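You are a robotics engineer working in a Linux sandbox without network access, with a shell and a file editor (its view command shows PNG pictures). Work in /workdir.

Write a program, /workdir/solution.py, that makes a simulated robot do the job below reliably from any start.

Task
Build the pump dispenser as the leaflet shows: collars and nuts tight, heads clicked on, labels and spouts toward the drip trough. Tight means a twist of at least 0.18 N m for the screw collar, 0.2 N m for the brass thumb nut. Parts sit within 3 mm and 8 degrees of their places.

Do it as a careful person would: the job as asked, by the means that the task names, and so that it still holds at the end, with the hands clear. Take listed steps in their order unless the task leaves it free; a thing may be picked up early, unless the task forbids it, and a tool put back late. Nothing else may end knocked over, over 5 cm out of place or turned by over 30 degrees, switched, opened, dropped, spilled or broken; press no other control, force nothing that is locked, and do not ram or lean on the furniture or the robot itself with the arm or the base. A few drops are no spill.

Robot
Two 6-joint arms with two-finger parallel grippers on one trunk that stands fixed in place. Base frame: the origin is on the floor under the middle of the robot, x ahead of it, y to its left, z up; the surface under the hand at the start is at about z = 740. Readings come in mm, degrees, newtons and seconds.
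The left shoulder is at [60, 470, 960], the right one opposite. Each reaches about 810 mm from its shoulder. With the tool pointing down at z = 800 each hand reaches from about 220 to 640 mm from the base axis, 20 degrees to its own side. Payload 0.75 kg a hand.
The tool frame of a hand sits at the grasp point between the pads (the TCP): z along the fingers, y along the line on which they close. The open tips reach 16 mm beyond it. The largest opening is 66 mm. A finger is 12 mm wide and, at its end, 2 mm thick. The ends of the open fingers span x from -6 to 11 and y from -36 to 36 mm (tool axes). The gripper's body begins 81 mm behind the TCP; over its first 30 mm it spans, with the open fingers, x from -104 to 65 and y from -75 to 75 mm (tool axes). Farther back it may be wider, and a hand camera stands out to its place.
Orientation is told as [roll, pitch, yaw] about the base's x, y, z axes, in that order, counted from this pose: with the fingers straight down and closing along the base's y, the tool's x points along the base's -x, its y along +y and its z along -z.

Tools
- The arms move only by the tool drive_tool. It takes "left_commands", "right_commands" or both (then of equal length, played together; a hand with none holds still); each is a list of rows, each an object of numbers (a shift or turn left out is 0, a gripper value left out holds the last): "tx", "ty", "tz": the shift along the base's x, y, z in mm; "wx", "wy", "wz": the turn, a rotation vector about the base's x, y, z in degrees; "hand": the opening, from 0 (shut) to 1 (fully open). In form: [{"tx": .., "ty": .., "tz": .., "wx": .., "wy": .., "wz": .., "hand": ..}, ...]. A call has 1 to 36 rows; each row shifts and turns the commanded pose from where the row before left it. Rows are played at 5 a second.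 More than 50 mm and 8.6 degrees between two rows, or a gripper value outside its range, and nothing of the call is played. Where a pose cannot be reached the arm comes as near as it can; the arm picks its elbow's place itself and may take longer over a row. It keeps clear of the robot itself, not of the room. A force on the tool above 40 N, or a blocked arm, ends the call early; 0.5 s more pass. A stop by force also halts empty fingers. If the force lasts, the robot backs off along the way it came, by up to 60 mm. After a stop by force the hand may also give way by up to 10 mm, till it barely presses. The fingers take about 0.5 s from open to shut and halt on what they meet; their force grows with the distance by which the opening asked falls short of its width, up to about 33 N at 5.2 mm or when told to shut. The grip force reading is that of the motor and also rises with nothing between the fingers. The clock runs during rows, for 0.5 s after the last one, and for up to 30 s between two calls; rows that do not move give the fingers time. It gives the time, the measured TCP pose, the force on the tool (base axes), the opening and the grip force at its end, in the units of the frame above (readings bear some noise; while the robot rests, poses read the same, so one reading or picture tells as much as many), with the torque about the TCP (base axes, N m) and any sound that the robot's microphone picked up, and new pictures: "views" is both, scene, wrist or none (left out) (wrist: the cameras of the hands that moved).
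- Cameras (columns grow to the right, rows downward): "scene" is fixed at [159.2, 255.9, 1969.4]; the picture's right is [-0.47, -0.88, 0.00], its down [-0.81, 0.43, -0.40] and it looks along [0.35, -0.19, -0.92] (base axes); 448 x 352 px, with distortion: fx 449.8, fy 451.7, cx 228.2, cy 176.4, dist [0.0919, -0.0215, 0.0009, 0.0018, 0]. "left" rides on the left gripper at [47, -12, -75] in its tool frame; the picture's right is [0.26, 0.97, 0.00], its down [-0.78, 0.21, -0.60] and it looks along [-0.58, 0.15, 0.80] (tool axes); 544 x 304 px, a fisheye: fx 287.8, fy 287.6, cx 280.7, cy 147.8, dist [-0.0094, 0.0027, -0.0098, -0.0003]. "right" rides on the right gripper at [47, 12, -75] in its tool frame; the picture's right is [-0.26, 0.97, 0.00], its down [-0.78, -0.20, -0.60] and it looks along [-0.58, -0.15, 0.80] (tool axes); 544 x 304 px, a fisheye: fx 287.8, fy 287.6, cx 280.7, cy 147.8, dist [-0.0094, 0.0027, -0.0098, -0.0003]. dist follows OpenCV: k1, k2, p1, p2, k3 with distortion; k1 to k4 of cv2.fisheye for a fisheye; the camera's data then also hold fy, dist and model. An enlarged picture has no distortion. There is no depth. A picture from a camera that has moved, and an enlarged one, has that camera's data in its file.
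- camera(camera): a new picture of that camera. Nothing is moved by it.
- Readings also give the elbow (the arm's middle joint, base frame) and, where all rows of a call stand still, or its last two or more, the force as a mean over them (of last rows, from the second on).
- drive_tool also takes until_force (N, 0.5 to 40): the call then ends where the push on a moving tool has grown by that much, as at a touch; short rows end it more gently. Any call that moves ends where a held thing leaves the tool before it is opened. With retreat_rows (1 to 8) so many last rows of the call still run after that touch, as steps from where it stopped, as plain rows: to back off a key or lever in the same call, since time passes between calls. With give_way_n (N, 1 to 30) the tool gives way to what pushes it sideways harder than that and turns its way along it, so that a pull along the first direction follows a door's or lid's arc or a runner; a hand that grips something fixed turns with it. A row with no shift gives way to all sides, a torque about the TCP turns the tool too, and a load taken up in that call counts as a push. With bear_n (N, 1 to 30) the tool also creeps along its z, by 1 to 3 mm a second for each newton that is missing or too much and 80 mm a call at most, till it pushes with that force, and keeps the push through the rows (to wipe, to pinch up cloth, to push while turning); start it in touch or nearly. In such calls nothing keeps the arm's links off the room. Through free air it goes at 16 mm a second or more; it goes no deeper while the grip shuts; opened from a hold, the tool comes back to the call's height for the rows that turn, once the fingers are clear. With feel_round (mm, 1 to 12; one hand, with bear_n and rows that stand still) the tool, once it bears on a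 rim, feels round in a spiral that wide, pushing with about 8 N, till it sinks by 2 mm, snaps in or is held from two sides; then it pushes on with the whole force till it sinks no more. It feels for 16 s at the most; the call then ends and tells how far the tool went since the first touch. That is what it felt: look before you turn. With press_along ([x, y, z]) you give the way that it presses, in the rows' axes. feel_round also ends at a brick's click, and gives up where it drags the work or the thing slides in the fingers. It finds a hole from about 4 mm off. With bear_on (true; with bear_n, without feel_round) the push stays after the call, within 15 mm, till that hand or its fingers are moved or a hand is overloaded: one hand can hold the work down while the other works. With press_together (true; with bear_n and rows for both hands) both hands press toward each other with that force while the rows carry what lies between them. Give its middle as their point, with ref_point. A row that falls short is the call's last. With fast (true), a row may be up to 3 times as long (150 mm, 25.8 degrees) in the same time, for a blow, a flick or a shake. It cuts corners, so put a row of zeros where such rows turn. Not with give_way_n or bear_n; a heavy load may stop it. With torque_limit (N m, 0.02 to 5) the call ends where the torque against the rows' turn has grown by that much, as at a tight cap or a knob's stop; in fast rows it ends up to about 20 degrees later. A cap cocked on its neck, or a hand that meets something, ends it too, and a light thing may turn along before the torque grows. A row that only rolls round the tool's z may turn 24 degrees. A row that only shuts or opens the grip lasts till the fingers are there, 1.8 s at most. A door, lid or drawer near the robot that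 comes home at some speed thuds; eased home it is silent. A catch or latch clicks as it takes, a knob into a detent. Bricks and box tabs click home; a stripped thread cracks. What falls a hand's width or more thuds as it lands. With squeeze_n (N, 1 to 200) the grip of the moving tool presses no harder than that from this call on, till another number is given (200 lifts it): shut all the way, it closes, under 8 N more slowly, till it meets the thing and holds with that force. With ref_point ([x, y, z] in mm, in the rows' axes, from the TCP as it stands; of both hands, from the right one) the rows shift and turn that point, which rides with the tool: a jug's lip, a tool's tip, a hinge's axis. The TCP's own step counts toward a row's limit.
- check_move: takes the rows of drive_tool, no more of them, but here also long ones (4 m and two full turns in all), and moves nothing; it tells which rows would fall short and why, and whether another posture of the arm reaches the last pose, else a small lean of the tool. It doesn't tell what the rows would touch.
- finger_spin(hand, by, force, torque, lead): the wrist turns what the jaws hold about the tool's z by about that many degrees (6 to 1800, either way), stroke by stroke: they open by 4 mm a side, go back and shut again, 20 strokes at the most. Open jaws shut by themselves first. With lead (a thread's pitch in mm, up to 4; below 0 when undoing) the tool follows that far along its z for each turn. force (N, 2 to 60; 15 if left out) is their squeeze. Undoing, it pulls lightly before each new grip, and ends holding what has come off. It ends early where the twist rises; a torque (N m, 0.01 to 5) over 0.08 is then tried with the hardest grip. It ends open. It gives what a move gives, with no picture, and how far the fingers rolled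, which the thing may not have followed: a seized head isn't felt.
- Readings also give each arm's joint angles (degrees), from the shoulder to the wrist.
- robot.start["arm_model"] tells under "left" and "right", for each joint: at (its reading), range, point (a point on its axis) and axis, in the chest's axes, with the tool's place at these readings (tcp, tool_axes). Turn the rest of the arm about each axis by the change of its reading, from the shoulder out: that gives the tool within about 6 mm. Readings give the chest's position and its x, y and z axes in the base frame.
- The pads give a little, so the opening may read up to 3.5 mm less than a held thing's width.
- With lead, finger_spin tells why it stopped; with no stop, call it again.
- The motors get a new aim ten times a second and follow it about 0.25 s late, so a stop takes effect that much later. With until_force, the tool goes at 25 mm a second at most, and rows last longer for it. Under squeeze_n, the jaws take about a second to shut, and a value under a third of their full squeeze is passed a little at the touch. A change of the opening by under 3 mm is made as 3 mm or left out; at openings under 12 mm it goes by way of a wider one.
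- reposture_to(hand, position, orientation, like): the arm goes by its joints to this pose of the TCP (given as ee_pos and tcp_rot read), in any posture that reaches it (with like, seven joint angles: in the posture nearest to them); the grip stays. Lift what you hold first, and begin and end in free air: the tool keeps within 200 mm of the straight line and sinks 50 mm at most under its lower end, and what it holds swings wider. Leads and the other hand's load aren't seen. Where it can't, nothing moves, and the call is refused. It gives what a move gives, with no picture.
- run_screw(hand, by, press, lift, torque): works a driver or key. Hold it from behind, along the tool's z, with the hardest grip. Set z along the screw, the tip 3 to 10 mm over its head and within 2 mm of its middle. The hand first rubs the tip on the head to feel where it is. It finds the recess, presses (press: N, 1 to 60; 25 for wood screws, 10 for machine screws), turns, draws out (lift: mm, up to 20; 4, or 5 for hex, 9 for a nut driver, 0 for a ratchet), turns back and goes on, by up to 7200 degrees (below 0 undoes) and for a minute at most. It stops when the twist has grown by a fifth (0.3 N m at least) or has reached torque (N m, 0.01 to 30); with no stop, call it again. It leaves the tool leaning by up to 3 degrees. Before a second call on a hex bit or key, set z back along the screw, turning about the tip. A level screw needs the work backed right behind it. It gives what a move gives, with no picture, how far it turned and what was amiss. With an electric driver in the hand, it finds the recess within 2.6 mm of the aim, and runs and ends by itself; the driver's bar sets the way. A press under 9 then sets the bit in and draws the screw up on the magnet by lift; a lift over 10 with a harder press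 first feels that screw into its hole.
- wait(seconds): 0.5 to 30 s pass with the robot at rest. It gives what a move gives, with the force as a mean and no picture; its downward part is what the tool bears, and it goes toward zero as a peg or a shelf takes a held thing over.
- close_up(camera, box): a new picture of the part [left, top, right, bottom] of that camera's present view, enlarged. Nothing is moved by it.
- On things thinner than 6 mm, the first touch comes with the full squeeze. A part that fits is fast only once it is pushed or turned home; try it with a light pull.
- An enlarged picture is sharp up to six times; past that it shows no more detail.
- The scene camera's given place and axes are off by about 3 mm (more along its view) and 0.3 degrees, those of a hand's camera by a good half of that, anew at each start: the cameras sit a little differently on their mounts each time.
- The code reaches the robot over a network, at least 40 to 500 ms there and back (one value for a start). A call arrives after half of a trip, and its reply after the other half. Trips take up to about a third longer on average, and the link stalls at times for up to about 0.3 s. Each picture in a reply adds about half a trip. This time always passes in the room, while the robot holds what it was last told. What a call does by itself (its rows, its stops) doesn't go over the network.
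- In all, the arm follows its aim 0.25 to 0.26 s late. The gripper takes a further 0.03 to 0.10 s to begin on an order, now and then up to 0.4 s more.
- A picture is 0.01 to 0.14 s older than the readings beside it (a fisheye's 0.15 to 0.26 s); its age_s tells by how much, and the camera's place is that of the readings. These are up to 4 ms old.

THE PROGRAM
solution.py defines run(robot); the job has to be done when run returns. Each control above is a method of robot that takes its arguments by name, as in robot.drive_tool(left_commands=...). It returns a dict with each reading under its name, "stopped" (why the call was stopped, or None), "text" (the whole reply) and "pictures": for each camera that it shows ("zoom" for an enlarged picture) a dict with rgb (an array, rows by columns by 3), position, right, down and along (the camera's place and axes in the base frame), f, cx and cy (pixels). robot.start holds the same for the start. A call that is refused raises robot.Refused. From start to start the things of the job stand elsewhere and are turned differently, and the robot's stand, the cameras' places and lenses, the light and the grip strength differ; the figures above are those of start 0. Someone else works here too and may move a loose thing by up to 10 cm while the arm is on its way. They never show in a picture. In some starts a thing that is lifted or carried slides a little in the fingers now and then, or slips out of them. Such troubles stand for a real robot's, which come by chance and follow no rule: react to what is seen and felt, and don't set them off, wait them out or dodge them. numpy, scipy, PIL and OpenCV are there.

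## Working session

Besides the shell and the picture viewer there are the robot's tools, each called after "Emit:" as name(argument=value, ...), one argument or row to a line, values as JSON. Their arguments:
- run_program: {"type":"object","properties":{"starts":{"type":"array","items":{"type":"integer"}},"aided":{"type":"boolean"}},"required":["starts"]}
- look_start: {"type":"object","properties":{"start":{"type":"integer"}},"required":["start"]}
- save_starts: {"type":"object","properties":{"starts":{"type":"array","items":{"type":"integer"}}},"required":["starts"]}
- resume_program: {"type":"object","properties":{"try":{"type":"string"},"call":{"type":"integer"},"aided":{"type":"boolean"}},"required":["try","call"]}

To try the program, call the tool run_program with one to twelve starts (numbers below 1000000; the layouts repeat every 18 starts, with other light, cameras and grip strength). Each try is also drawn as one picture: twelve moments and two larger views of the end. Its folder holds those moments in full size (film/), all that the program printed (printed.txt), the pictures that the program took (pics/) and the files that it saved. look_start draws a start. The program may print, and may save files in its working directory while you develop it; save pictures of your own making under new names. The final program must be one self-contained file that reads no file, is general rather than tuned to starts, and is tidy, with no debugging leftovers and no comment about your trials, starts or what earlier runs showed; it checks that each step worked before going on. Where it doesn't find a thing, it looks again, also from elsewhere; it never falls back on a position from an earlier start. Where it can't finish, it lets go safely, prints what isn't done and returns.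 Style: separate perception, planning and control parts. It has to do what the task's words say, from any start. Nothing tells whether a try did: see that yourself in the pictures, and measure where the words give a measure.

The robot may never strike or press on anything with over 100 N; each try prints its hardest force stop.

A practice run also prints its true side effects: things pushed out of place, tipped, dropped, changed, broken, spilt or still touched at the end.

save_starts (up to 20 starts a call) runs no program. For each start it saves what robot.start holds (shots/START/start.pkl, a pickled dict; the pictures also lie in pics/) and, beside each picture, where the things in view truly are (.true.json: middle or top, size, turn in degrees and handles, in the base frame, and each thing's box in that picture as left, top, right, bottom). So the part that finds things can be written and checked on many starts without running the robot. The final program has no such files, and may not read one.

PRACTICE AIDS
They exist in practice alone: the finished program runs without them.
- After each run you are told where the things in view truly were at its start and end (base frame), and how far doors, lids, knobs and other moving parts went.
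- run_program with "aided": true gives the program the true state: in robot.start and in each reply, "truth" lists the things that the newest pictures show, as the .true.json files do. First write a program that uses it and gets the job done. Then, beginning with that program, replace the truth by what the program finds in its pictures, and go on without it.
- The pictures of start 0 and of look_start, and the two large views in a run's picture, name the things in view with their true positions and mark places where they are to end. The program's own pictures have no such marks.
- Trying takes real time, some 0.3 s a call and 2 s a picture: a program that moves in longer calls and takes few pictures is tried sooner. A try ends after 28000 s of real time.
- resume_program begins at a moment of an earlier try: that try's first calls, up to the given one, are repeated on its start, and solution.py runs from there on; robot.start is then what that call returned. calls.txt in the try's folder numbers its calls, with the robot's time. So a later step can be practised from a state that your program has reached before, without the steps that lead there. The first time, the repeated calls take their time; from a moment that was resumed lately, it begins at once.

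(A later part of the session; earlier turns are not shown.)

```bash
cd /workdir && cat src/f_plan*
```

```text
# ======================================================================================
# Planning
# ======================================================================================

BUILDER = "left"            # the arm that assembles
WRIST_REACH = 593.0         # from the shoulder, with the elbow still a little bent
JOINT_RANGE = np.array([(-165, -95, 28, -100, 14, -166), (165, 69.3, 165, 100, 120, 166)])
JOINT_MARGIN = np.array([10, 2, 6, 40, 10, 40])
TRUNK_FRONT, TRUNK_TOP = 178.0, 830.0     # the gripper has to stay before the trunk, or the TCP above it
GRIPPER = np.array([(0, 0, 0), *itertools.product((-38, 53), (-75, 75), (-90,))], float)
PAD = np.array([0.0, 0.0, 11.0])        # the middle of the grip in the tool frame
FINGERTIP = np.array([3.8, 0.0, 11.0])  # the middle of the pads, which lies a little off the wrist's axis
WRIST_TURN = 160.0          # how far the last joint is wound either way for screwing
OFF_CENTRE_PULL = 40.0      # a longer pull in an outer pocket would swing the stand round
NO_POINTS = np.zeros((0, 3))
AZIMUTHS = np.arange(0, 360, 15)


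@dataclass(eq=False)
class Place:
    """Where a part belongs."""
    kind: Kind
    stand: Thing
    offset: tuple           # from the part that it sits on, or else from the stand
    rims: tuple             # the heights above its seat at which it may catch on its way down
    base: "Place" = None
    proud: float = 0.0      # the height at which it rests until it is screwed or pressed home
    leeway: tuple = (2.8, 2.8, 2.8)     # how far off a part that sits right may be seen
    sides: tuple = (0,)     # the azimuths on the stand along which to check on it
    thing: Thing = None     # the part, once it has been put there
    wound: float = 0.0      # degrees that it has been screwed down
    fast: bool = False      # it was felt to be tight, or heard to snap
    done: bool = False      # it was seen to sit right

    @property
    def host(self):
        return self.base.thing if self.base else self.stand

    @property
    def pose(self):
        return pose_of(apply(self.host.pose, self.offset), self.stand.pose[:3, :3])

    def miss(self, thing):
        """The twist from the place to a thing, leaving out the turns that make no difference."""
        yaw = yaw_of(thing.pose) - yaw_of(self.pose)
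        allowed = yaw - wrap(yaw, self.kind.span) if self.kind.span else yaw
        return twist_between(spun(self.pose, allowed), thing.pose)

    def bears(self, thing):
        miss = self.miss(thing)
        return np.linalg.norm(miss[:2]) < 15 and miss[2] > -8

    def holds(self, thing):
        """Whether a thing has got past the rims."""
        miss = self.miss(thing)
        return np.linalg.norm(miss[:2]) < 4 and miss[2] < self.rims[-1] - 2 and tilt_of(thing.pose) < 10

    def seats(self, thing):
        miss = self.miss(thing)
        return np.linalg.norm(np.r_[miss[:2], max(miss[2], 0)] / self.leeway) < 1 and np.linalg.norm(miss[3:]) < 6


def leaflet_places(stand):
    """All places in the order of the leaflet's steps."""
    trough = [Place(TROUGH, stand, (SEAT_X, 0, PLATE_TOP), (RAIL_TOP - PLATE_TOP,), leeway=(8, 8, 1.2), sides=(90, -90))]
    flasks = [Place(kind, stand, (ROW_X, y, PLATE_TOP), (POCKET_TOP - PLATE_TOP,))
              for kind, y in zip(FLASKS, POCKET_YS)]
    tubes = [Place(TUBE, stand, (0, 0, NECK_TOP + 1), (TUBE_LENGTH, 25), flask) for flask in flasks]
    collars = [Place(COLLAR, stand, (0, 0, 94.5), (52, 14), flask, 7.5) for flask in flasks]
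    bar = [Place(BAR, stand, (ROW_X, 0, POST_TOP), (34, STUD_TOP - POST_TOP), leeway=(3, 3, 5))]
    nuts = [Place(NUT, stand, (ROW_X, y, POST_TOP + BAR_THICKNESS), (14,), proud=6, leeway=(3, 3, 4)) for y in POST_YS]
    heads = [Place(HEAD, stand, (0, 0, STEM_TOP - 9.5), (11.0,), tube, 6) for tube in tubes]
    return trough + flasks + tubes + collars + bar + nuts + heads


def free_sleeve(world, rack):
    """The place in the rack that is farthest from any tube."""
    sleeves = [Place(TUBE, rack, (0, y, SLEEVE_TOP), (TUBE_LENGTH, 25)) for y in SLEEVE_YS]
    tubes = np.array([tube.position for tube in world.all(TUBE)])
    return max(sleeves, key=lambda sleeve: np.linalg.norm(tubes - sleeve.pose[:3, 3], axis=1).min())


def next_aim(misses):
    """The likeliest offset of a hole from where it is seen, after a part has missed it at some offsets."""
    spots = table_grid(0.25, [(-4, -4), (3, 3)])[:, :2]
    chance = np.exp(-np.linalg.norm(spots, axis=1) / 0.7)
    for miss in misses:
        chance *= 1 - 0.9 * np.exp(-np.sum((spots - miss) ** 2, axis=1))
    return spots[chance.argmax()]


def obstacles(world, *but):
    return np.vstack([NO_POINTS] + [thing.skin for thing in world.all() if thing not in but])


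def reach_to(side, points):
    return np.linalg.norm((points - shoulder(side))[..., :2], axis=-1)


def tool_rotation(azimuth, pitch=0.0, roll=0.0):
    """The hand camera looks toward the azimuth, and with a pitch the fingers point that way too."""
    return turn(azimuth * UP) @ turn((0, -pitch, 0)) @ turn((roll, 0, 0)) @ TOOL_DOWN


def within_reach(side, tool):
    """The tool pose, drawn toward the shoulder at the same height if it is too far off."""
    wrist = apply(tool, -HAND_LENGTH * UP) - shoulder(side)
    excess = np.linalg.norm(wrist[:2]) - np.sqrt(WRIST_REACH ** 2 - wrist[2] ** 2)
    return shifted(tool, -max(excess, 0) * unit(wrist * (1, 1, 0)))


def lowest(tool, opening):
    return apply(tool, np.vstack(hand_hulls(opening)))[:, 2].min()


def above_table(tool, opening):
    return shifted(tool, max(TABLE_Z + 0.7 - lowest(tool, opening), 0) * UP)


def resting(kind, pose):
    """The pose, raised or lowered until a thing just touches the table."""
    return shifted(pose, (TABLE_Z - apply(pose, kind.shape.skin)[:, 2].min()) * UP)


def roll_of(tool):
    """By how much the line between the pads slopes."""
    return np.degrees(np.arcsin(np.clip(tool[2, 1], -1, 1)))


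def levelled(tool):
    """The tool pose, rolled back until neither finger hangs much lower than the other."""
    excess = roll_of(tool) - np.clip(roll_of(tool), -10, 10)
    return twist_about(apply(tool, PAD), np.r_[0, 0, 0, excess * unit(np.cross(UP, tool[:3, 1]))]) @ tool


def grasp_width(handle, tool):
    """The opening just before the fingers shut; with a roll it is less, to keep the lower finger up."""
    return max(handle.approach - abs(roll_of(tool)) / 2.5, handle.width + 7)


def way_out(tool, thing):
    """How far the tool has to back off along the fingers until they are above a thing."""
    return (thing.skin[:, 2].max() - apply(tool, (4, 0, TIP_Z))[2]) / max(-tool[2, 2], 0.6)


def clearance(tool, opening, points, stroke=0.0):
    return hand_distance(apply(inverse(tool), points), opening, stroke)


def nearby(points, centre, radius=270):
    return points[np.linalg.norm(points - centre, axis=1) < radius]


def strain(hand, tool):
    """A cost that grows toward the ends of the joints' ranges and is infinite past them."""
    joints = joints_for(hand.side, tool)
    readings = joints - (hand.true_joints - hand.joints)
    margins = np.minimum(np.minimum(joints, readings) - JOINT_RANGE[0], JOINT_RANGE[1] - readings)
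    if margins.min() <= 0 or reach_to(hand.side, tool[:3, 3]) < 170:
        return np.inf
    as_read = tool_pose(hand.side, readings) if tool[0, 3] < TRUNK_FRONT + 140 else tool
    from_trunk = max(apply(as_read, GRIPPER)[:, 0].min() - TRUNK_FRONT, as_read[2, 3] - TRUNK_TOP)
    if from_trunk <= 0:
        return np.inf
    bad_luck = sum(np.abs(joints - posture).max() < 10 for posture in hand.failures)
    return np.exp(-margins / JOINT_MARGIN).sum() + 2 * np.exp(-from_trunk / 10) + min(bad_luck, 1.5)


def effort(hand, tool, opening, rise, points, stroke=0.0):
    """The cost of working at a tool pose among obstacle points, and of rising from there."""
    cost = strain(hand, tool)
    if cost < np.inf:
        cost = max(cost, strain(hand, shifted(tool, rise * UP)))
    if cost < np.inf:
        gap = clearance(tool, opening, points, stroke)
        cost += 4 * np.exp(-gap / 6) if gap > -5 else np.inf
    return cost


def travel_height(world, hand, goal):
    """A height of the TCP at which the hand and its load pass over all that is near their way."""
    ends = [joints_for(hand.side, pose) for pose in (hand.pose, goal)]
    poses = [tool_pose(hand.side, joints) for joints in np.linspace(*ends, 7)]
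    body = np.vstack(hand_hulls(hand.opening) + ([apply(hand.held.local, hand.held.kind.shape.skin)] if hand.held else []))
    hang = max(-(body @ pose[2, :3]).min() for pose in poses)
    points = obstacles(world, hand.held, *world.all(LEAFLET))
    near = np.any([np.linalg.norm(points[:, :2] - pose[:2, 3], axis=1) < 170 for pose in poses], axis=0)
    return points[near, 2].max(initial=TABLE_Z) + hang + 25


def viewpoint(hand, point, azimuth, distance, slant):
    """The tool pose from which the hand camera sees a point between the open fingers."""
    rotation = tool_rotation(azimuth, slant - 24)
    return pose_of(point - rotation @ (hand.camera.local[:3, 3] + distance * turn((0, -24, 0)) @ UP), rotation)


def plan_look(hands, point, azimuth=None):
    """A (hand, tool pose) to look at a point: from above, or closely along an azimuth."""
    from_above = itertools.product((320, 380, 440), (0,), (25, 35, 45, 55, 65))
    from_aside = itertools.product((245, 290), (0, 25, -25, 50, -50), (35, 45, 55))
    for (distance, slew, slant), hand in itertools.product(from_above if azimuth is None else from_aside, hands):
        along = heading(point - shoulder(hand.side)) if azimuth is None else azimuth
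        tool = viewpoint(hand, point, along + slew, distance, slant)
        if strain(hand, tool) < 2 and lowest(tool, FULL_OPENING) > TABLE_Z + 180:
            return hand, tool
    return None


@dataclass
class Carry:
    """A way for a hand to take a thing to a goal."""
    cost: float
    hand: Hand
    thing: Thing
    handle: Handle = None
    grip: np.ndarray = None     # the tool's pose in the thing's frame


def grip_pose(handle, pad, azimuth, pitch, roll):
    """With a roll, the fingers go deeper, so that the upper one still gets hold of its edge."""
    rotation = tool_rotation(azimuth, pitch, roll)
    deeper = max(handle.width / 2 * np.sin(np.radians(abs(roll))) - 4, 0)
    return pose_of(handle.point - rotation @ (pad - deeper * UP), rotation)


def leans(kind, fitting):
    """The (cost, handle, pitch, roll) to try, cheapest first. To fit a tube, the camera has to see its end."""
    handle, pitches = kind.handles[0], (0, 12, -12, 24, -24, 36, 46)
    if fitting:
        pitches = (0, -10, -20, -28, -36, -44) if kind is TUBE else (0,)
    options = [(abs(pitch) / 25, handle, pitch, 0) for pitch in pitches]
    if kind is not TUBE:
        options.append((2, replace(handle, approach=handle.width + 7), 0, 0))
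    if kind.span == 180 and not fitting:
        options += [((abs(pitch) + 2 * abs(roll)) / 25, handle, pitch, roll)
                    for roll in (10, -10, 18, -18, 25, -25) for pitch in pitches if abs(roll) < 25 or not pitch]
        options += [(2.5 + abs(roll) / 12, rim, 0, roll) for rim in kind.handles[1:]
                    for roll in (25, -25, 30, -30, 36, -36, 42, -42)]
    return sorted(options, key=lambda option: option[0])


def spins(kind):
    """The turns about a thing's axis that make no difference."""
    return np.arange(0, 360, kind.span or 15)


def put_effort(hand, handle, tool, rise, points):
    return effort(hand, above_table(levelled(tool), handle.release), handle.release, rise, points)


def plan_carry(world, hand, thing, goal=None, rise=30, fitting=False, start=None):
    """The easiest grip that suits both where a thing is and where it has to go, if that is known."""
    kind, start = thing.kind, thing.pose if start is None else start
    others = obstacles(world, thing, *(world.all(CRADLE) if kind is BAR else ()))
    at_start, at_goal = (NO_POINTS if pose is None else nearby(others, pose[:3, 3]) for pose in (start, goal))
    pad, azimuths = PAD if fitting else FINGERTIP, AZIMUTHS
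    if kind.span == 180:
        azimuths = (90, 270)
    elif kind is HEAD:
        azimuths = AZIMUTHS[np.abs(wrap(AZIMUTHS, 180)) <= 30]

    @functools.cache
    def put_cost(handle, *angles):
        return 0 if goal is None else put_effort(hand, handle, goal @ grip_pose(handle, pad, *angles), rise, at_goal)

    best = Carry(np.inf, hand, thing)
    for (lean_cost, handle, pitch, roll), azimuth in itertools.product(leans(kind, fitting), azimuths):
        if lean_cost > best.cost:
            break
        grip = grip_pose(handle, pad, azimuth, pitch, roll)
        opening = grasp_width(handle, start @ grip)
        cost = lean_cost + effort(hand, start @ grip, opening, kind.lift, at_start, (opening - handle.width) / 2)
        if cost < best.cost and lowest(start @ grip, opening) > TABLE_Z - 2:
            cost += min(put_cost(handle, (azimuth + spin) % 360, pitch, roll) for spin in spins(kind))
            best = min(best, Carry(cost, hand, thing, handle, grip), key=lambda option: option.cost)
    return best


def easiest_goal(world, hand, goal, rise):
    """The goal for a held thing, spun so that the hand gets there most easily; None if it cannot."""
    thing = hand.held
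    points = nearby(obstacles(world, thing), goal[:3, 3])
    costs = {spin: put_effort(hand, thing.handle, spun(goal, spin) @ inverse(thing.local), rise, points)
             for spin in (spins(thing.kind) if tilt_of(goal) < 5 else [0])}
    spin = min(costs, key=costs.get)
    return spun(goal, spin) if costs[spin] < np.inf else None


def gaps_to(points):
    """A function that tells how far spots on the table are from the nearest of some points."""
    cell, origin = 4, TABLE_AREA[0] - 200
    size = ((TABLE_AREA[1] + 200 - origin) / cell).astype(int)

    def cells(spots):
        return tuple(np.moveaxis(np.clip((spots[..., :2] - origin) / cell, 0, size - 1).astype(int), -1, 0))

    free = np.ones(size, np.uint8)
    free[cells(points)] = 0
    gaps = cell * cv2.distanceTransform(free, cv2.DIST_L2, 5)
    return lambda spots: gaps[cells(spots)]


def free_spots(world, hand, thing, keep_clear=NO_POINTS, builder_reach=565):
    """Yields poses on the table with room about them that both that hand and the builder reach."""
    points = np.vstack([obstacles(world, thing), keep_clear])
    gaps, tall_gaps = gaps_to(points), gaps_to(points[points[:, 2] > TABLE_Z + 70])
    spots = table_grid(10)
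    to_builder, to_hand = reach_to(BUILDER, spots), reach_to(hand.side, spots)
    spot_cost = (np.maximum(110 - tall_gaps(spots), 0) / 25 + np.linalg.norm(spots - thing.position, axis=1) / 500
                 + np.maximum(to_builder - 535, 0) / 30 + np.maximum(to_hand - 560, 0) / 50
                 + np.maximum(TABLE_AREA[0, 0] + 100 - spots[:, 0], 0) / 12)
    reached = (to_builder > 285) & (to_builder < builder_reach) & (to_hand < 670)
    spots, spot_cost = spots[reached], spot_cost[reached]
    turns = np.arange(-thing.kind.span / 2, thing.kind.span / 2, 15) if thing.kind.span else np.zeros(1)
    rim = thing.kind.shape.skin[::max(1, len(thing.kind.shape.skin) // 80)]
    costs = []
    for angle in turns:
        footprints = spots[:, None] + rim @ turn((yaw_of(thing.pose) + angle) * UP).T
        gap = gaps(footprints).min(1)
        rim_gap = np.minimum(footprints[..., :2] - TABLE_AREA[0], TABLE_AREA[1] - footprints[..., :2]).min((1, 2))
        cost = spot_cost + np.maximum(40 - gap, 0) / 8 + abs(angle) / 180
        costs.append(np.where((rim_gap > 15) & (gap > 12), cost, np.inf))
    costs = np.array(costs)
    while costs.min() < np.inf:
        row, column = np.unravel_index(costs.argmin(), costs.shape)
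        yield upright(*spots[column], yaw_of(thing.pose) + turns[row])
        costs[np.ix_(np.abs(turns - turns[row]) < 25, np.linalg.norm(spots - spots[column], axis=1) < 35)] = np.inf


def plan_righting(world, thing, keep_clear):
    """A (carry, goal) that tips a fallen part a quarter turn toward upright, or lays it where that can be done.

    The hand leans to the side that is to go up as it takes the part, and the other way as it puts it down.
    """
    kind, handle, points = thing.kind, thing.kind.handles[-1], obstacles(world, thing)
    sides, swings = [heading(thing.pose[:3, 2])], [(51, -38), (-38, 51)]
    if tilt_of(thing.pose) > 135:
        sides = [heading(-thing.pose[:3, 0])] if kind is HEAD else AZIMUTHS
    elif kind in (HEAD, TUBE):
        swings = [(-24, 52)] if kind is HEAD else []

    def cost_at(hand, tool):
        return effort(hand, tool, handle.approach, 30, nearby(points, tool[:3, 3]))

    def tool_at(point, azimuth, pitch):
        rotation = tool_rotation(azimuth, pitch)
        return above_table(pose_of(point - rotation @ FINGERTIP, rotation), handle.approach)

    plans, point = [], apply(thing.pose, handle.point)
    for hand in world.hands.values():
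        spots = [spot[:3, 3] for spot in itertools.islice(free_spots(world, hand, thing, keep_clear, 1000), 8)]
        for before, after in swings + [(0, 0)]:
            tool = min((tool_at(point, side + 180 * (before > 0), before) for side in sides),
                       key=lambda tool: cost_at(hand, tool))
            grip, pick_cost = inverse(thing.pose) @ tool, cost_at(hand, tool) + 8 * (before == after)
            for spot, slew in itertools.product(spots if pick_cost < np.inf else (), (60, 100, -60, -100)):
                azimuth = heading(spot - shoulder(hand.side)) + slew
                goal = resting(kind, pose_of(spot, tool_rotation(azimuth, after) @ grip[:3, :3].T))
                goal = shifted(goal, (spot - apply(goal, kind.shape.middle)) * (1, 1, 0))
                put = above_table(goal @ grip, handle.release)
                onward = min(cost_at(hand, tool_at(apply(put, FINGERTIP), azimuth, after or -38)), 4)
                cost = pick_cost + cost_at(hand, put) + onward + reach_to(BUILDER, spot) / 300
                plans.append((Carry(cost, hand, thing, handle, grip), goal))
    return min((plan for plan in plans if plan[0].cost < np.inf), key=lambda plan: plan[0].cost, default=None)


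def plan_shift(world, thing, keep_clear=NO_POINTS):
    """A (carry, spot) that brings a thing to where the builder can take it: from straight above, if possible."""
    if tilt_of(thing.pose) > 45:
        return plan_righting(world, thing, keep_clear)
    plans = []
    for hand in world.hands.values():
        if plan_carry(world, hand, thing).cost == np.inf:
            continue
        options = ((spot, reach < 600) for reach in (565, 650)
                   for spot in itertools.islice(free_spots(world, hand, thing, keep_clear, reach), 12))
        for spot, near in options:
            if plan_carry(world, world.hands[BUILDER], thing, fitting=near, start=spot).cost < 2.2:
                carry = plan_carry(world, hand, thing, spot)
                if carry.cost < np.inf:
                    carry.cost += 0 if near else 5
                    plans.append((carry, spot))
                    break
    return min(plans, key=lambda plan: plan[0].cost, default=None)


def beyond_reach(stand_pose):
    """By how much the farthest place on the stand is too far for the builder's upright tool."""
    posts, pockets = (reach_to(BUILDER, apply(stand_pose, [(ROW_X, y, 0) for y in ys])) for ys in (POST_YS, POCKET_YS))
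    return max(posts.max() - 556, pockets.max() - 536)


def swept(points, shift):
    return np.vstack([points + step for step in np.linspace(0, shift, 2 + int(np.linalg.norm(shift) / 20))])


def stand_route(world, stand):
    """One or two straight moves that bring the stand into reach past the fewest things."""
    others = [(thing.loose, thing.skin) for thing in world.all() if thing is not stand and thing.parent is None]
    plate = stand.skin[stand.skin[:, 2] < TABLE_Z + 2]

    def cost_of(start, shift):
        gaps = gaps_to(swept(plate + start + 15 * unit(shift), shift - 15 * unit(shift)))
        crowding = sum(np.clip((45 - gaps(skin).min()) / 15, 0, 1 if loose else 3) ** 4 for loose, skin in others)
        return 1 + np.linalg.norm(shift) / 100 + crowding

    options = []
    for pull in (0, 60, 120, 180):
        first = np.array([-pull, 0.0, 0.0])
        first_cost = cost_of(0, first) if pull else 0
        for direction in (turn(angle * UP)[:, 0] for angle in range(90, 200, 6)):
            ends = (first + length * direction for length in range(20, 420, 10))
            end = next((end for end in ends if beyond_reach(shifted(stand.pose, end)) < -18), None)
            if end is not None and (plate + end)[:, 0].min() > TABLE_AREA[0, 0] + 30:
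                hindrance = max(600 - reach_to("right", plate + end).min(), 0) / 40
                legs = [first, end - first] if pull else [end]
                options.append((first_cost + cost_of(first, end - first) + hindrance, legs))
    return min(options, key=lambda option: option[0], default=(None, []))[1]


@dataclass
class Drag:
    """A pull on the stand by shut fingers in one of its pockets."""
    cost: float
    hand: Hand
    hook: np.ndarray        # the tool's pose in the stand's frame
    shift: np.ndarray


def plan_drag(world, stand, shift):
    """The easiest pull that moves the stand by a shift, or by a share of it."""
    points = obstacles(world, *[thing for thing in world.all() if thing.loose])
    fixtures = obstacles(world, *[thing for thing in world.all() if thing.loose or thing.root is stand])
    flasks = np.vstack([NO_POINTS] + [flask.position for flask in world.all(*FLASKS)])
    empty = [y for y in POCKET_YS if not len(nearby(flasks, apply(stand.pose, (ROW_X, y, 0)), 50))]

    def gets_through(hand, tool, way):
        return (strain(hand, shifted(tool, way)) < 2
                and clearance(tool, 0, nearby(swept(fixtures, -way - 30 * unit(way)), tool[:3, 3])) > 10)

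    drags = []
    for hand, y, slew, pitch in itertools.product(world.hands.values(), empty, range(-45, 46, 15), range(0, 49, 8)):
        tips = apply(stand.pose, (ROW_X, y, POCKET_TOP - 24 + pitch / 4))
        azimuth = heading(tips - shoulder(hand.side)) + slew
        rotation = tool_rotation(azimuth, pitch)
        tool = pose_of(tips + pitch / 4 * turn(azimuth * UP)[:, 0] - rotation @ (4, 0, TIP_Z), rotation)
        moment = np.cross(tips - apply(stand.pose, (5, 0, 0)), unit(shift))[2]
        cost = (effort(hand, tool, 0, 40, nearby(points, tips)) + abs(moment) / 50 + pitch / 16
                + abs(wrap(azimuth + 180 - heading(shift))) / 50)
        shares = np.multiply((1, 0.6, 0.3), min(OFF_CENTRE_PULL / np.linalg.norm(shift), 1) if y else 1)
        share = cost < np.inf and next((share for share in shares if gets_through(hand, tool, share * shift)), 0)
        if share:
            drags.append(Drag(cost + 4 * (1 - share), hand, inverse(stand.pose) @ tool, share * shift))
    return min(drags, key=lambda drag: drag.cost, default=None)


def drag_room(stand, drag, legs):
    """Points in the space that the stand and the low parts of the dragging hand pass through."""
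    hand = apply(stand.pose @ drag.hook, np.vstack(hand_hulls(0)))
    return (np.vstack([swept(stand.skin + start, leg) for start, leg in zip([0, *legs], legs)]),
            swept(hand[hand[:, 2] < TABLE_Z + 130], drag.shift))


def in_the_way(world, stand, stand_room, hand_room):
    """The loose things that a drag would run into, the tall ones first."""
    now, later, to_hand = gaps_to(stand.skin), gaps_to(stand_room), gaps_to(hand_room)
    things = [thing for thing in world.all() if thing.loose
              and (later(thing.skin).min() < min(22, now(thing.skin).min() - 5)
                   or thing.kind in FLASKS and to_hand(thing.skin).min() < 25)]
    return sorted(things, key=lambda thing: -thing.handle.point[2])
```

```bash
cd /workdir && cat src/g_arm* src/h_robot*
```

```text
# ======================================================================================
# Control: moving an arm
# ======================================================================================

TOUCH = np.zeros(3)


class Setback(Exception):
    """A step has not worked, but may be tried again."""


class Give:
    """Learns how far soft joints stay from their aims: by a bias, by sag under load, and by friction."""

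    STIFFNESS = np.array([0.75, 4.6, 4.0, 0.18, 0.9, 0.18])     # N m for each degree

    def __init__(self):
        self.terms = np.c_[np.zeros(6), (0, 2.45, 1.8, 1, 1, 0), (0.35, 0.85, 0.45, 0.15, 0.22, 0.4)]
        self.covariance = np.tile(np.diag([0.1, 0.7, 0.2]) ** 2, (6, 1, 1))

    @staticmethod
    def causes(load, ways):
        return np.c_[np.ones(6), load, -ways]

    def expected(self, load, ways):
        return np.sum(self.terms * self.causes(load, ways), axis=1)

    def for_push(self, slopes, force):
        """How much farther the joints have to aim for the tool to push with a force."""
        return np.degrees(force @ slopes[:3]) / 1000 / self.STIFFNESS

    def unsettle(self, error):
        self.covariance[:, 0, 0] += np.square(error)

    def learn(self, load, ways, found):
        """Takes in what was found after a free move, for the joints that were driven."""
        surprise = found - self.expected(load, ways)
        for joint in np.flatnonzero(ways):
            cause = self.causes(load, ways)[joint]
            shared = self.covariance[joint] @ cause
            gain = shared / (cause @ shared + (0.06, 0.12, 0.2, 0.05, 0.12, 0.08)[joint] ** 2)
            self.terms[joint] += gain * surprise[joint]
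            self.covariance[joint] -= np.outer(gain, shared)


class Arm:
    REST = np.array([0.0, -10.0, 105.0, 0.0, 85.0, 0.0])
    IDLE = np.array([0.03, 0.04, 0.06, 0.08, 0.08, 0.15])   # joint moves that are not worth making
    ROW_KEYS = ("tx", "ty", "tz", "wx", "wy", "wz")

    def __init__(self, robot, world, side):
        self.robot, self.world, self.side, self.hand = robot, world, side, world.hands[side]
        self.give, self.heard = Give(), ""
        self.command, self.in_step = self.hand.reading, False

    def call(self, control, **arguments):
        try:
            reply = getattr(self.robot, control)(**arguments)
        except self.robot.Refused as refusal:
            raise Setback(f"the robot refused a move: {refusal}") from refusal
        self.world.read(reply)
        self.heard += str(reply.get("heard", ""))
        return reply

    def aim_for(self, joints, ways=np.zeros(6), push=None):
        extra = 0 if push is None else self.give.for_push(jacobian(self.side, joints), push)
        return tool_pose(self.side, joints + extra - self.give.expected(gravity_load(self.side, joints), ways))

    def get_in_step(self):
        """Sets the commanded pose outright, which rows cannot do. The hand has to be in free air."""
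        self.command, self.in_step = self.aim_for(self.hand.joints), True
        angles = Rotation.from_matrix(self.command[:3, :3] @ TOOL_DOWN).as_euler("xyz", degrees=True)
        self.call("reposture_to", hand=self.side, position=self.command[:3, 3].tolist(),
                  orientation=angles.tolist(), like=np.insert(self.hand.joints, 2, 0).tolist())

    def play(self, aims, opening=None, **options):
        """Drives the commanded pose through some aims, one row each where the limits allow it."""
        rows, grip = [], {} if opening is None else {"hand": min(opening / FULL_OPENING, 1.0)}
        for aim in aims:
            twist = twist_between(self.command, aim)
            count = 1 + int(max(np.linalg.norm(twist[:3]) / 49, np.linalg.norm(twist[3:]) / 25))
            if np.linalg.norm(twist[3:]) / count > 8.4:
                options["fast"] = True
            rows += [dict(zip(self.ROW_KEYS, np.round(twist / count, 4).tolist()), **grip)] * count
            self.command = aim
        for first in range(0, len(rows), 36):
            reply = self.call("drive_tool", **{self.side + "_commands": rows[first:first + 36]}, **options)
            if reply["stopped"] or "out of reach" in reply["text"]:
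                self.command, self.in_step = self.hand.reading, False
                self.hand.failures.append(self.hand.true_joints)
                self.check_load()
                raise Setback(f"the {self.side} arm stopped: {reply['stopped'] or 'out of reach'}")
        self.check_load()

    def check_load(self):
        thing = self.hand.held
        if thing and self.hand.opening < min(thing.handle.width / 3, 5):
            self.world.hand_over(thing, None)
            self.hand.held, thing.lost = None, True
            raise Setback(f"the {thing.kind.name} slipped out of the fingers")

    def follow(self, postures, pace=45.0, opening=None, push=None, **options):
        """Takes the joint readings through some postures at up to pace mm a row, easing out.

        A move that touches something gives the force to push with, even if that is zero.
        """
        postures = np.vstack([self.hand.joints, postures])
        shifts = np.diff([tool_pose(self.side, joints)[:3, 3] for joints in postures], axis=0)
        turns = np.abs(np.diff(postures, axis=0)) * (5, 5, 4, 4, 4, 2)
        steps = np.maximum(np.linalg.norm(shifts, axis=1), turns.max(1))
        marks = np.r_[0, np.cumsum(steps + 1e-6)]
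        stops, stride = [marks[-1]], 1.5
        while stops[0] > 1.5 * stride or stops[0] > pace / 2:
            stops.insert(0, stops[0] - min(stride, stops[0] / 1.5))
            stride = min(3 * stride, pace)
        aims, reached, ways = [], self.hand.joints, np.zeros(6)
        for stop in stops:
            joints = np.array([np.interp(stop, marks, column) for column in postures.T])
            change = joints - reached
            moving = (np.abs(change) > self.IDLE) | (change * ways > 0)
            ways = np.where(moving, np.sign(change), ways)
            if not aims:
                aims.append(self.aim_for(reached, 0.75 * ways))
            reached = np.where(moving, joints, reached)
            aims.append(self.aim_for(reached, ways, push))
        self.play(aims + aims[-1:], opening, **options)
        self.give.unsettle(0.02 + min(marks[-1] / 4000, 0.1))
        if push is None and self.in_step:
            self.give.learn(self.hand.load, ways, self.hand.joints - joints_for(self.side, self.command))

    def line(self, start, end):
        """The joint readings along a straight way, as far as it lies within reach."""
        count = 2 + int(np.linalg.norm(twist_between(start, end)) / 10)
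        poses = [blend(start, end, share) for share in np.linspace(0, 1, count)]
        return [self.hand.readings_for(pose if strain(self.hand, pose) < np.inf else within_reach(self.side, pose))
                for pose in poses]

    def go(self, goal, pace=25.0, opening=None, push=None):
        self.follow(self.line(self.hand.pose, goal)[1:], pace, opening, push)

    def travel(self, goal, opening=None):
        """Goes up, over whatever stands in between, and down to a goal."""
        height = travel_height(self.world, self.hand, goal)
        rise, sink = (self.line(pose, shifted(pose, max(height - pose[2, 3], 0) * UP)) for pose in (self.hand.pose, goal))
        if not self.in_step:
            self.follow(rise)
            self.get_in_step()
            rise = rise[-1:]
        over = np.linspace(rise[-1], sink[-1], 12)
        if opening is None or abs(opening - self.hand.opening) < 3:
            self.follow([*rise, *over, *sink[::-1]])
        else:
            self.follow([*rise, *over])
            self.follow(sink[::-1], opening=opening)
        self.allow_for_slip()

    def allow_for_slip(self):
        if self.hand.held:
            self.world.loosen(self.hand.held, (1, 0.1, 1, 0.3, 2, 0.5), self.hand.pose @ pose_of(PAD))

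    def bear_down(self, force=0.0):
        """Stays where it is and presses down with a force, letting go of all other strain."""
        self.follow([self.hand.joints], push=-force * UP)

    def rest(self, swing=0.0):
        joints = self.REST + swing * np.eye(6)[0]
        if np.abs(joints - self.hand.true_joints).max() > 8:
            self.travel(tool_pose(self.side, joints), None if self.hand.held else FULL_OPENING)

    def set_opening(self, opening, squeeze=200):
        self.play([self.command], opening, squeeze_n=squeeze)

    def sight(self):
        return Sight(self.world, View(self.robot.camera(camera=self.side)["pictures"][self.side]), self.hand.camera)

    def look(self, *wanted):
        return self.sight().track(*wanted)

    def align(self, goal, wanted, tolerance, tries=4):
        """Looks and corrects until the hand is at goal(), a pose that follows what is seen."""
        swing = max(0.7, np.radians(self.hand.held.kind.shape.radius) if self.hand.held else 0)
        for attempt in range(tries):
            sight = self.look(*wanted)
            miss = twist_between(self.hand.pose, goal(), apply(self.hand.pose, PAD))
            if attempt == tries - 1 or np.linalg.norm(miss * (1, 1, 0.2, 1, 1, swing)) < tolerance:
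                return sight
            self.go(goal())


# ======================================================================================
# Control: finding and handling the parts
# ======================================================================================

class Robot:
    """The two arms and their cameras."""

    def __init__(self, robot):
        self.robot, self.world = robot, World(robot.start)
        self.arms = {side: Arm(robot, self.world, side) for side in SIDES}

    def use(self, side):
        """Gives one arm, once the other is out of its way."""
        for other in self.arms.values():
            if other.side != side and other.hand.joints[0] > -10:
                other.rest()
        return self.arms[side]

    def clear_view(self, area):
        """Swings each arm aside until it hides as little as it can of an area from the scene camera."""
        sight = Sight(self.world, self.world.overview, self.world.scene)
        pixels = sight.project(table_grid(20, area))
        for side, arm in self.arms.items():
            hidden = {swing: sight.view.pick(sight.cover(arm_hulls(side, Arm.REST + (swing, 0, 0, 0, 0, 0), 66)), pixels).sum()
                      for swing in (0, -40, -75)}
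            arm.rest(min(hidden, key=hidden.get))

    def survey(self, area):
        """An enlarged view of an area from the scene camera."""
        self.clear_view(area)
        overview, tiles = self.world.overview, []
        counts = np.ceil((area[1] - area[0]) / 305).astype(int)
        for cell in np.ndindex(*counts):
            middle = area[0] + (np.add(cell, 0.5) / counts) * (area[1] - area[0])
            point = apply(inverse(overview.pose), (*middle, TABLE_Z + 30))
            radius = np.max((area[1] - area[0]) / counts) / 2 + 54
            half = radius * overview.focal / point[2] * overview.size / overview.size[1]
            corner = np.clip(overview.project(point) - half, 0, np.maximum(overview.size - 2 * half, 0))
            box = np.r_[corner, np.minimum(corner + 2 * half, overview.size)].astype(int).tolist()
            tiles.append(View(self.robot.close_up(camera="scene", box=box)["pictures"]["zoom"]))
        return Sight(self.world, stitched(tiles), self.world.scene)

    def peer_at(self, point, *wanted, side=None, azimuth=None):
        """Looks at a point with a hand camera; None if no arm gets there."""
        sides = [side] if side else sorted(SIDES, key=lambda side: reach_to(side, point))
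        plan = plan_look([self.world.hands[side] for side in sides], point, azimuth)
        if not plan:
            return None
        arm = self.use(plan[0].side)
        arm.travel(plan[1], None if arm.hand.held else FULL_OPENING)
        return arm.look(*wanted)

    def read_label(self, flask):
        """Looks at a flask's faces until it is clear which bears the label, and spins its model to suit."""
        faces = sorted((0, 90, 180, 270), key=lambda face: abs(wrap(yaw_of(flask.pose) + face)))
        for face in list(faces):
            pose = spun(flask.pose, face)
            sight = face in faces and self.peer_at(apply(pose, LABEL), flask, azimuth=yaw_of(pose))
            if sight:
                self.insist_on(flask, sight)
                faces = ([face for face in faces if sight.printed(flask, face)]
                         or [face for face in faces if sight.printed(flask, face) is None])
            if len(faces) == 1:
                self.world.hand_over(flask, flask.parent, faces[0])
                return
        raise Setback(f"the label of the {flask.kind.name} cannot be made out")

    @staticmethod
    def insist_on(thing, sight):
        if not sight.confirms(thing):
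            thing.lost, thing.root.lost = True, not sight.confirms(thing.root)
            raise Setback(f"the {thing.kind.name} is not where it was")

    def sights_of(self, *areas):
        """Yields (view, area): the scene camera's of each area, then the hands', beginning with what was hidden."""
        for area in areas:
            sight = self.survey(area).track()
            yield sight, area
        grid = table_grid(20, area)
        hidden, middle = grid[~sight.view.shows(sight.project(grid))], np.mean(areas[0], axis=0)
        spots = table_grid(200, area + [(90,), (-10,)])
        for spot in sorted(spots, key=lambda spot: np.linalg.norm(spot[:2] - middle) - 5 * len(nearby(hidden, spot, 130))):
            sight = self.peer_at(spot)
            if sight:
                yield sight, area

    def locate(self, things):
        """Looks for things as they are laid out until all are found."""
        return any(all([sight.find(thing, area) for thing in things if thing.lost])
                   for sight, area in self.sights_of(TABLE_AREA))

    def search_for(self, thing):
        """Looks for a thing that has been moved or has fallen, from near to far."""
        for sight, area in self.sights_of(around(thing.position, 150), TABLE_TOP):
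            if sight.recall(thing):
                return True
            if sight.find(thing, area, tumbled=True):
                if thing.kind.shape.radius < 40:
                    close, thing.lost = around(thing.position, 30), True
                    self.survey(close).find(thing, close, tumbled=True)
                    thing.lost = False
                return True
        return False

    def grasp(self, carry):
        arm, thing, handle = self.use(carry.hand.side), carry.thing, carry.handle
        planned, opening = thing.position, grasp_width(handle, thing.pose @ carry.grip)

        def tool(back):
            if np.linalg.norm(thing.position - planned) > 20:
                raise Setback(f"the {thing.kind.name} has moved")
            return above_table(thing.pose @ carry.grip, opening) @ pose_of(-back * UP)

        thing.handle, clear = handle, way_out(tool(0), thing)
        arm.travel(tool(clear + 25), handle.approach)
        self.insist_on(thing, arm.look(thing))
        arm.go(tool(clear + 4))
        self.insist_on(thing, arm.align(lambda: tool(clear + 4), [thing], (opening - handle.width) / 7))
        arm.go(tool(0), 15, opening)
        arm.align(lambda: tool(0), [thing], 1.5, 2)
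        arm.set_opening(0)
        if abs(arm.hand.opening - handle.width + 1.5) > 4:
            arm.hand.failures.append(arm.hand.true_joints)
            arm.set_opening(handle.approach)
            arm.go(tool(clear + 25))
            self.world.loosen(thing, 5 * ON_TABLE)
            raise Setback(f"the fingers missed the {thing.kind.name}")
        arm.give.unsettle(0.1)
        return arm

    def pick(self, carry):
        arm, thing = self.grasp(carry), carry.thing
        arm.hand.held, thing.fitted, thing.haunts = thing, False, [(thing.parent, thing.local)]
        self.world.hand_over(thing, arm.hand)
        pads = arm.hand.pose @ pose_of(PAD)
        if thing.kind is BAR and arm.hand.opening < BAR_WEB:
            roll = roll_of(arm.hand.pose) * unit(np.cross(pads[:3, 1], UP))
            thing.local = inverse(arm.hand.pose) @ twist_about(thing.grip_point, np.r_[0, 0, 0, roll]) @ thing.pose
        self.world.loosen(thing, (0.7, 2, 0.5, 1.5, 1.5, 2), pads)
        miss = np.r_[(pads[:3, 3] - thing.grip_point), 0, 0, 0]
        across = np.r_[pads[:3, 1], 0, 0, 0] / (2 if thing.handle in thing.kind.handles[1:] else 0.3)
        self.world.measure(thing, arm.hand, thing.grip_point, np.outer(across, across), across * (across @ miss))
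        arm.go(shifted(arm.hand.pose, thing.kind.lift * UP))
        return arm

    def release(self, arm, thing):
        """Opens the fingers a little and backs off a thing."""
        arm.set_opening(thing.handle.release)
        arm.go(arm.hand.pose @ pose_of(-(way_out(arm.hand.pose, thing) + 15) * UP))
        self.world.loosen(thing, (1, 1, 2, 1.5, 1.5, 2))

    def set_down(self, arm, spots):
        """Puts the held thing on the first of some spots that the hand gets to."""
        thing = arm.hand.held
        goals = (easiest_goal(self.world, arm.hand, spot, 30) for spot in spots)
        goal = next((goal for goal in goals if goal is not None), None)
        if goal is None:
            raise Setback(f"there is nowhere to put the {thing.kind.name}")

        def tool(height):
            pose = resting(thing.kind, levelled(goal @ inverse(thing.local)) @ thing.local) @ inverse(thing.local)
            return shifted(above_table(pose, thing.handle.release), height * UP)

        arm.travel(tool(18))
        arm.look(thing)
        arm.go(tool(-1), 8, push=TOUCH)
        self.world.hand_over(thing, None)
        arm.hand.held = None
        self.release(arm, thing)
        settled = resting(thing.kind, thing.pose)
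        if tilt_of(settled) < 45:
            settled = upright(*thing.position[:2], yaw=yaw_of(thing.pose))
        self.world.loosen(thing, np.array([1, 1, 5, 5, 5, 0.5]) * (1 + abs(tilt_of(thing.pose) - tilt_of(settled)) / 6))
        self.world.constrain(thing, None, settled, 100 * ON_TABLE + rocking(settled))
        thing.lost = not arm.look(thing).confirms(thing)

    def shift(self, thing, keep_clear=NO_POINTS):
        """Moves a thing to a free spot near the builder; False if there is no way."""
        plan = plan_shift(self.world, thing, keep_clear)
        if plan:
            self.set_down(self.pick(plan[0]), plan[1:])
        return bool(plan)

    def insert(self, arm, place):
        """Lowers the held part into a place. Where it lands on a rim, it is lifted and tried a little aside."""
        thing, world = arm.hand.held, self.world
        wanted, grip = [thing, place.stand, place.host], thing.local
        goal = easiest_goal(world, arm.hand, place.pose, place.rims[0] + 12)
        if goal is None:
            raise Setback(f"the {thing.kind.name} cannot be put in as it is held")
        spin, hover = yaw_of(goal) - yaw_of(place.pose), max(place.rims[0] + 15, 45)

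        def tool(height, aside=(0, 0)):
            if np.linalg.norm(twist_between(grip, thing.local)[3:]) > 12:
                raise Setback(f"the {thing.kind.name} has turned in the fingers")
            return shifted(spun(place.pose, spin), (*aside, height)) @ inverse(thing.local)

        def sinks(aim, below):
            arm.go(aim, 6, push=TOUCH)
            return place.miss(thing)[2] < below

        def get_past(rim):
            misses = []
            while len(misses) < 18:
                aside = next_aim(misses)
                arm.go(tool(rim + 4, aside), 15, push=TOUCH)
                arm.align(lambda: tool(rim + 4, aside), wanted, 1.0, 3)
                misses.append(place.miss(thing)[:2])
                if sinks(tool(max(rim - 8, -2), aside), rim - 2.5):
                    if rim > place.rims[-1] or rim < place.proud + 10 or sinks(tool(-2.5, aside), 5):
                        return
                arm.allow_for_slip()
            raise Setback(f"the {thing.kind.name} does not go in")

        wrist = arm.hand.readings_for(tool(0))[5]
        spin += WRIST_TURN - wrist if thing.kind.thread else 0
        thing.haunts.append((place.host, inverse(place.host.pose) @ shifted(place.pose, place.proud * UP)))
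        crosswise = 90 * np.sign(wrist) if thing.kind is BAR else 0     # lengthwise, the bar hides the stand
        arm.travel(spun(tool(hover), crosswise))
        self.insist_on(place.stand, arm.look(*wanted))
        if crosswise:
            arm.go(tool(hover), 45)
        for rim in place.rims:
            get_past(rim)
        world.hand_over(thing, place.host)
        arm.hand.held, place.thing, place.wound, place.fast = None, thing, 0.0, False
        world.loosen(thing, (1, 1, 1, 1, 1, 1))
        world.constrain(thing, place.host, spun(place.pose, spin), (0.6, 0.6, 100, 1, 1, 100))

    def drag(self, stand, drag):
        arm = self.use(drag.hand.side)
        arm.travel(stand.pose @ drag.hook @ pose_of(-55 * UP), 0)
        arm.align(lambda: stand.pose @ drag.hook @ pose_of(-55 * UP), [stand], 4, 3)
        arm.go(stand.pose @ drag.hook, 15)
        start = arm.hand.pose
        slack = 20 * unit(drag.shift)
        arm.go(shifted(start, drag.shift + slack), 12, push=6 * unit(drag.shift) - 6 * UP)
        moved = (arm.hand.position - start[:3, 3]) * (1, 1, 0) - slack
        arm.go(shifted(start, moved), push=TOUCH)
        arm.go(arm.hand.pose @ pose_of(-55 * UP))
        self.world.put(stand, None, shifted(stand.pose, moved), (8, 8, 0.15, 0.15, 0.15, 8))
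        stand.lost = not arm.look(stand).confirms(stand)
```

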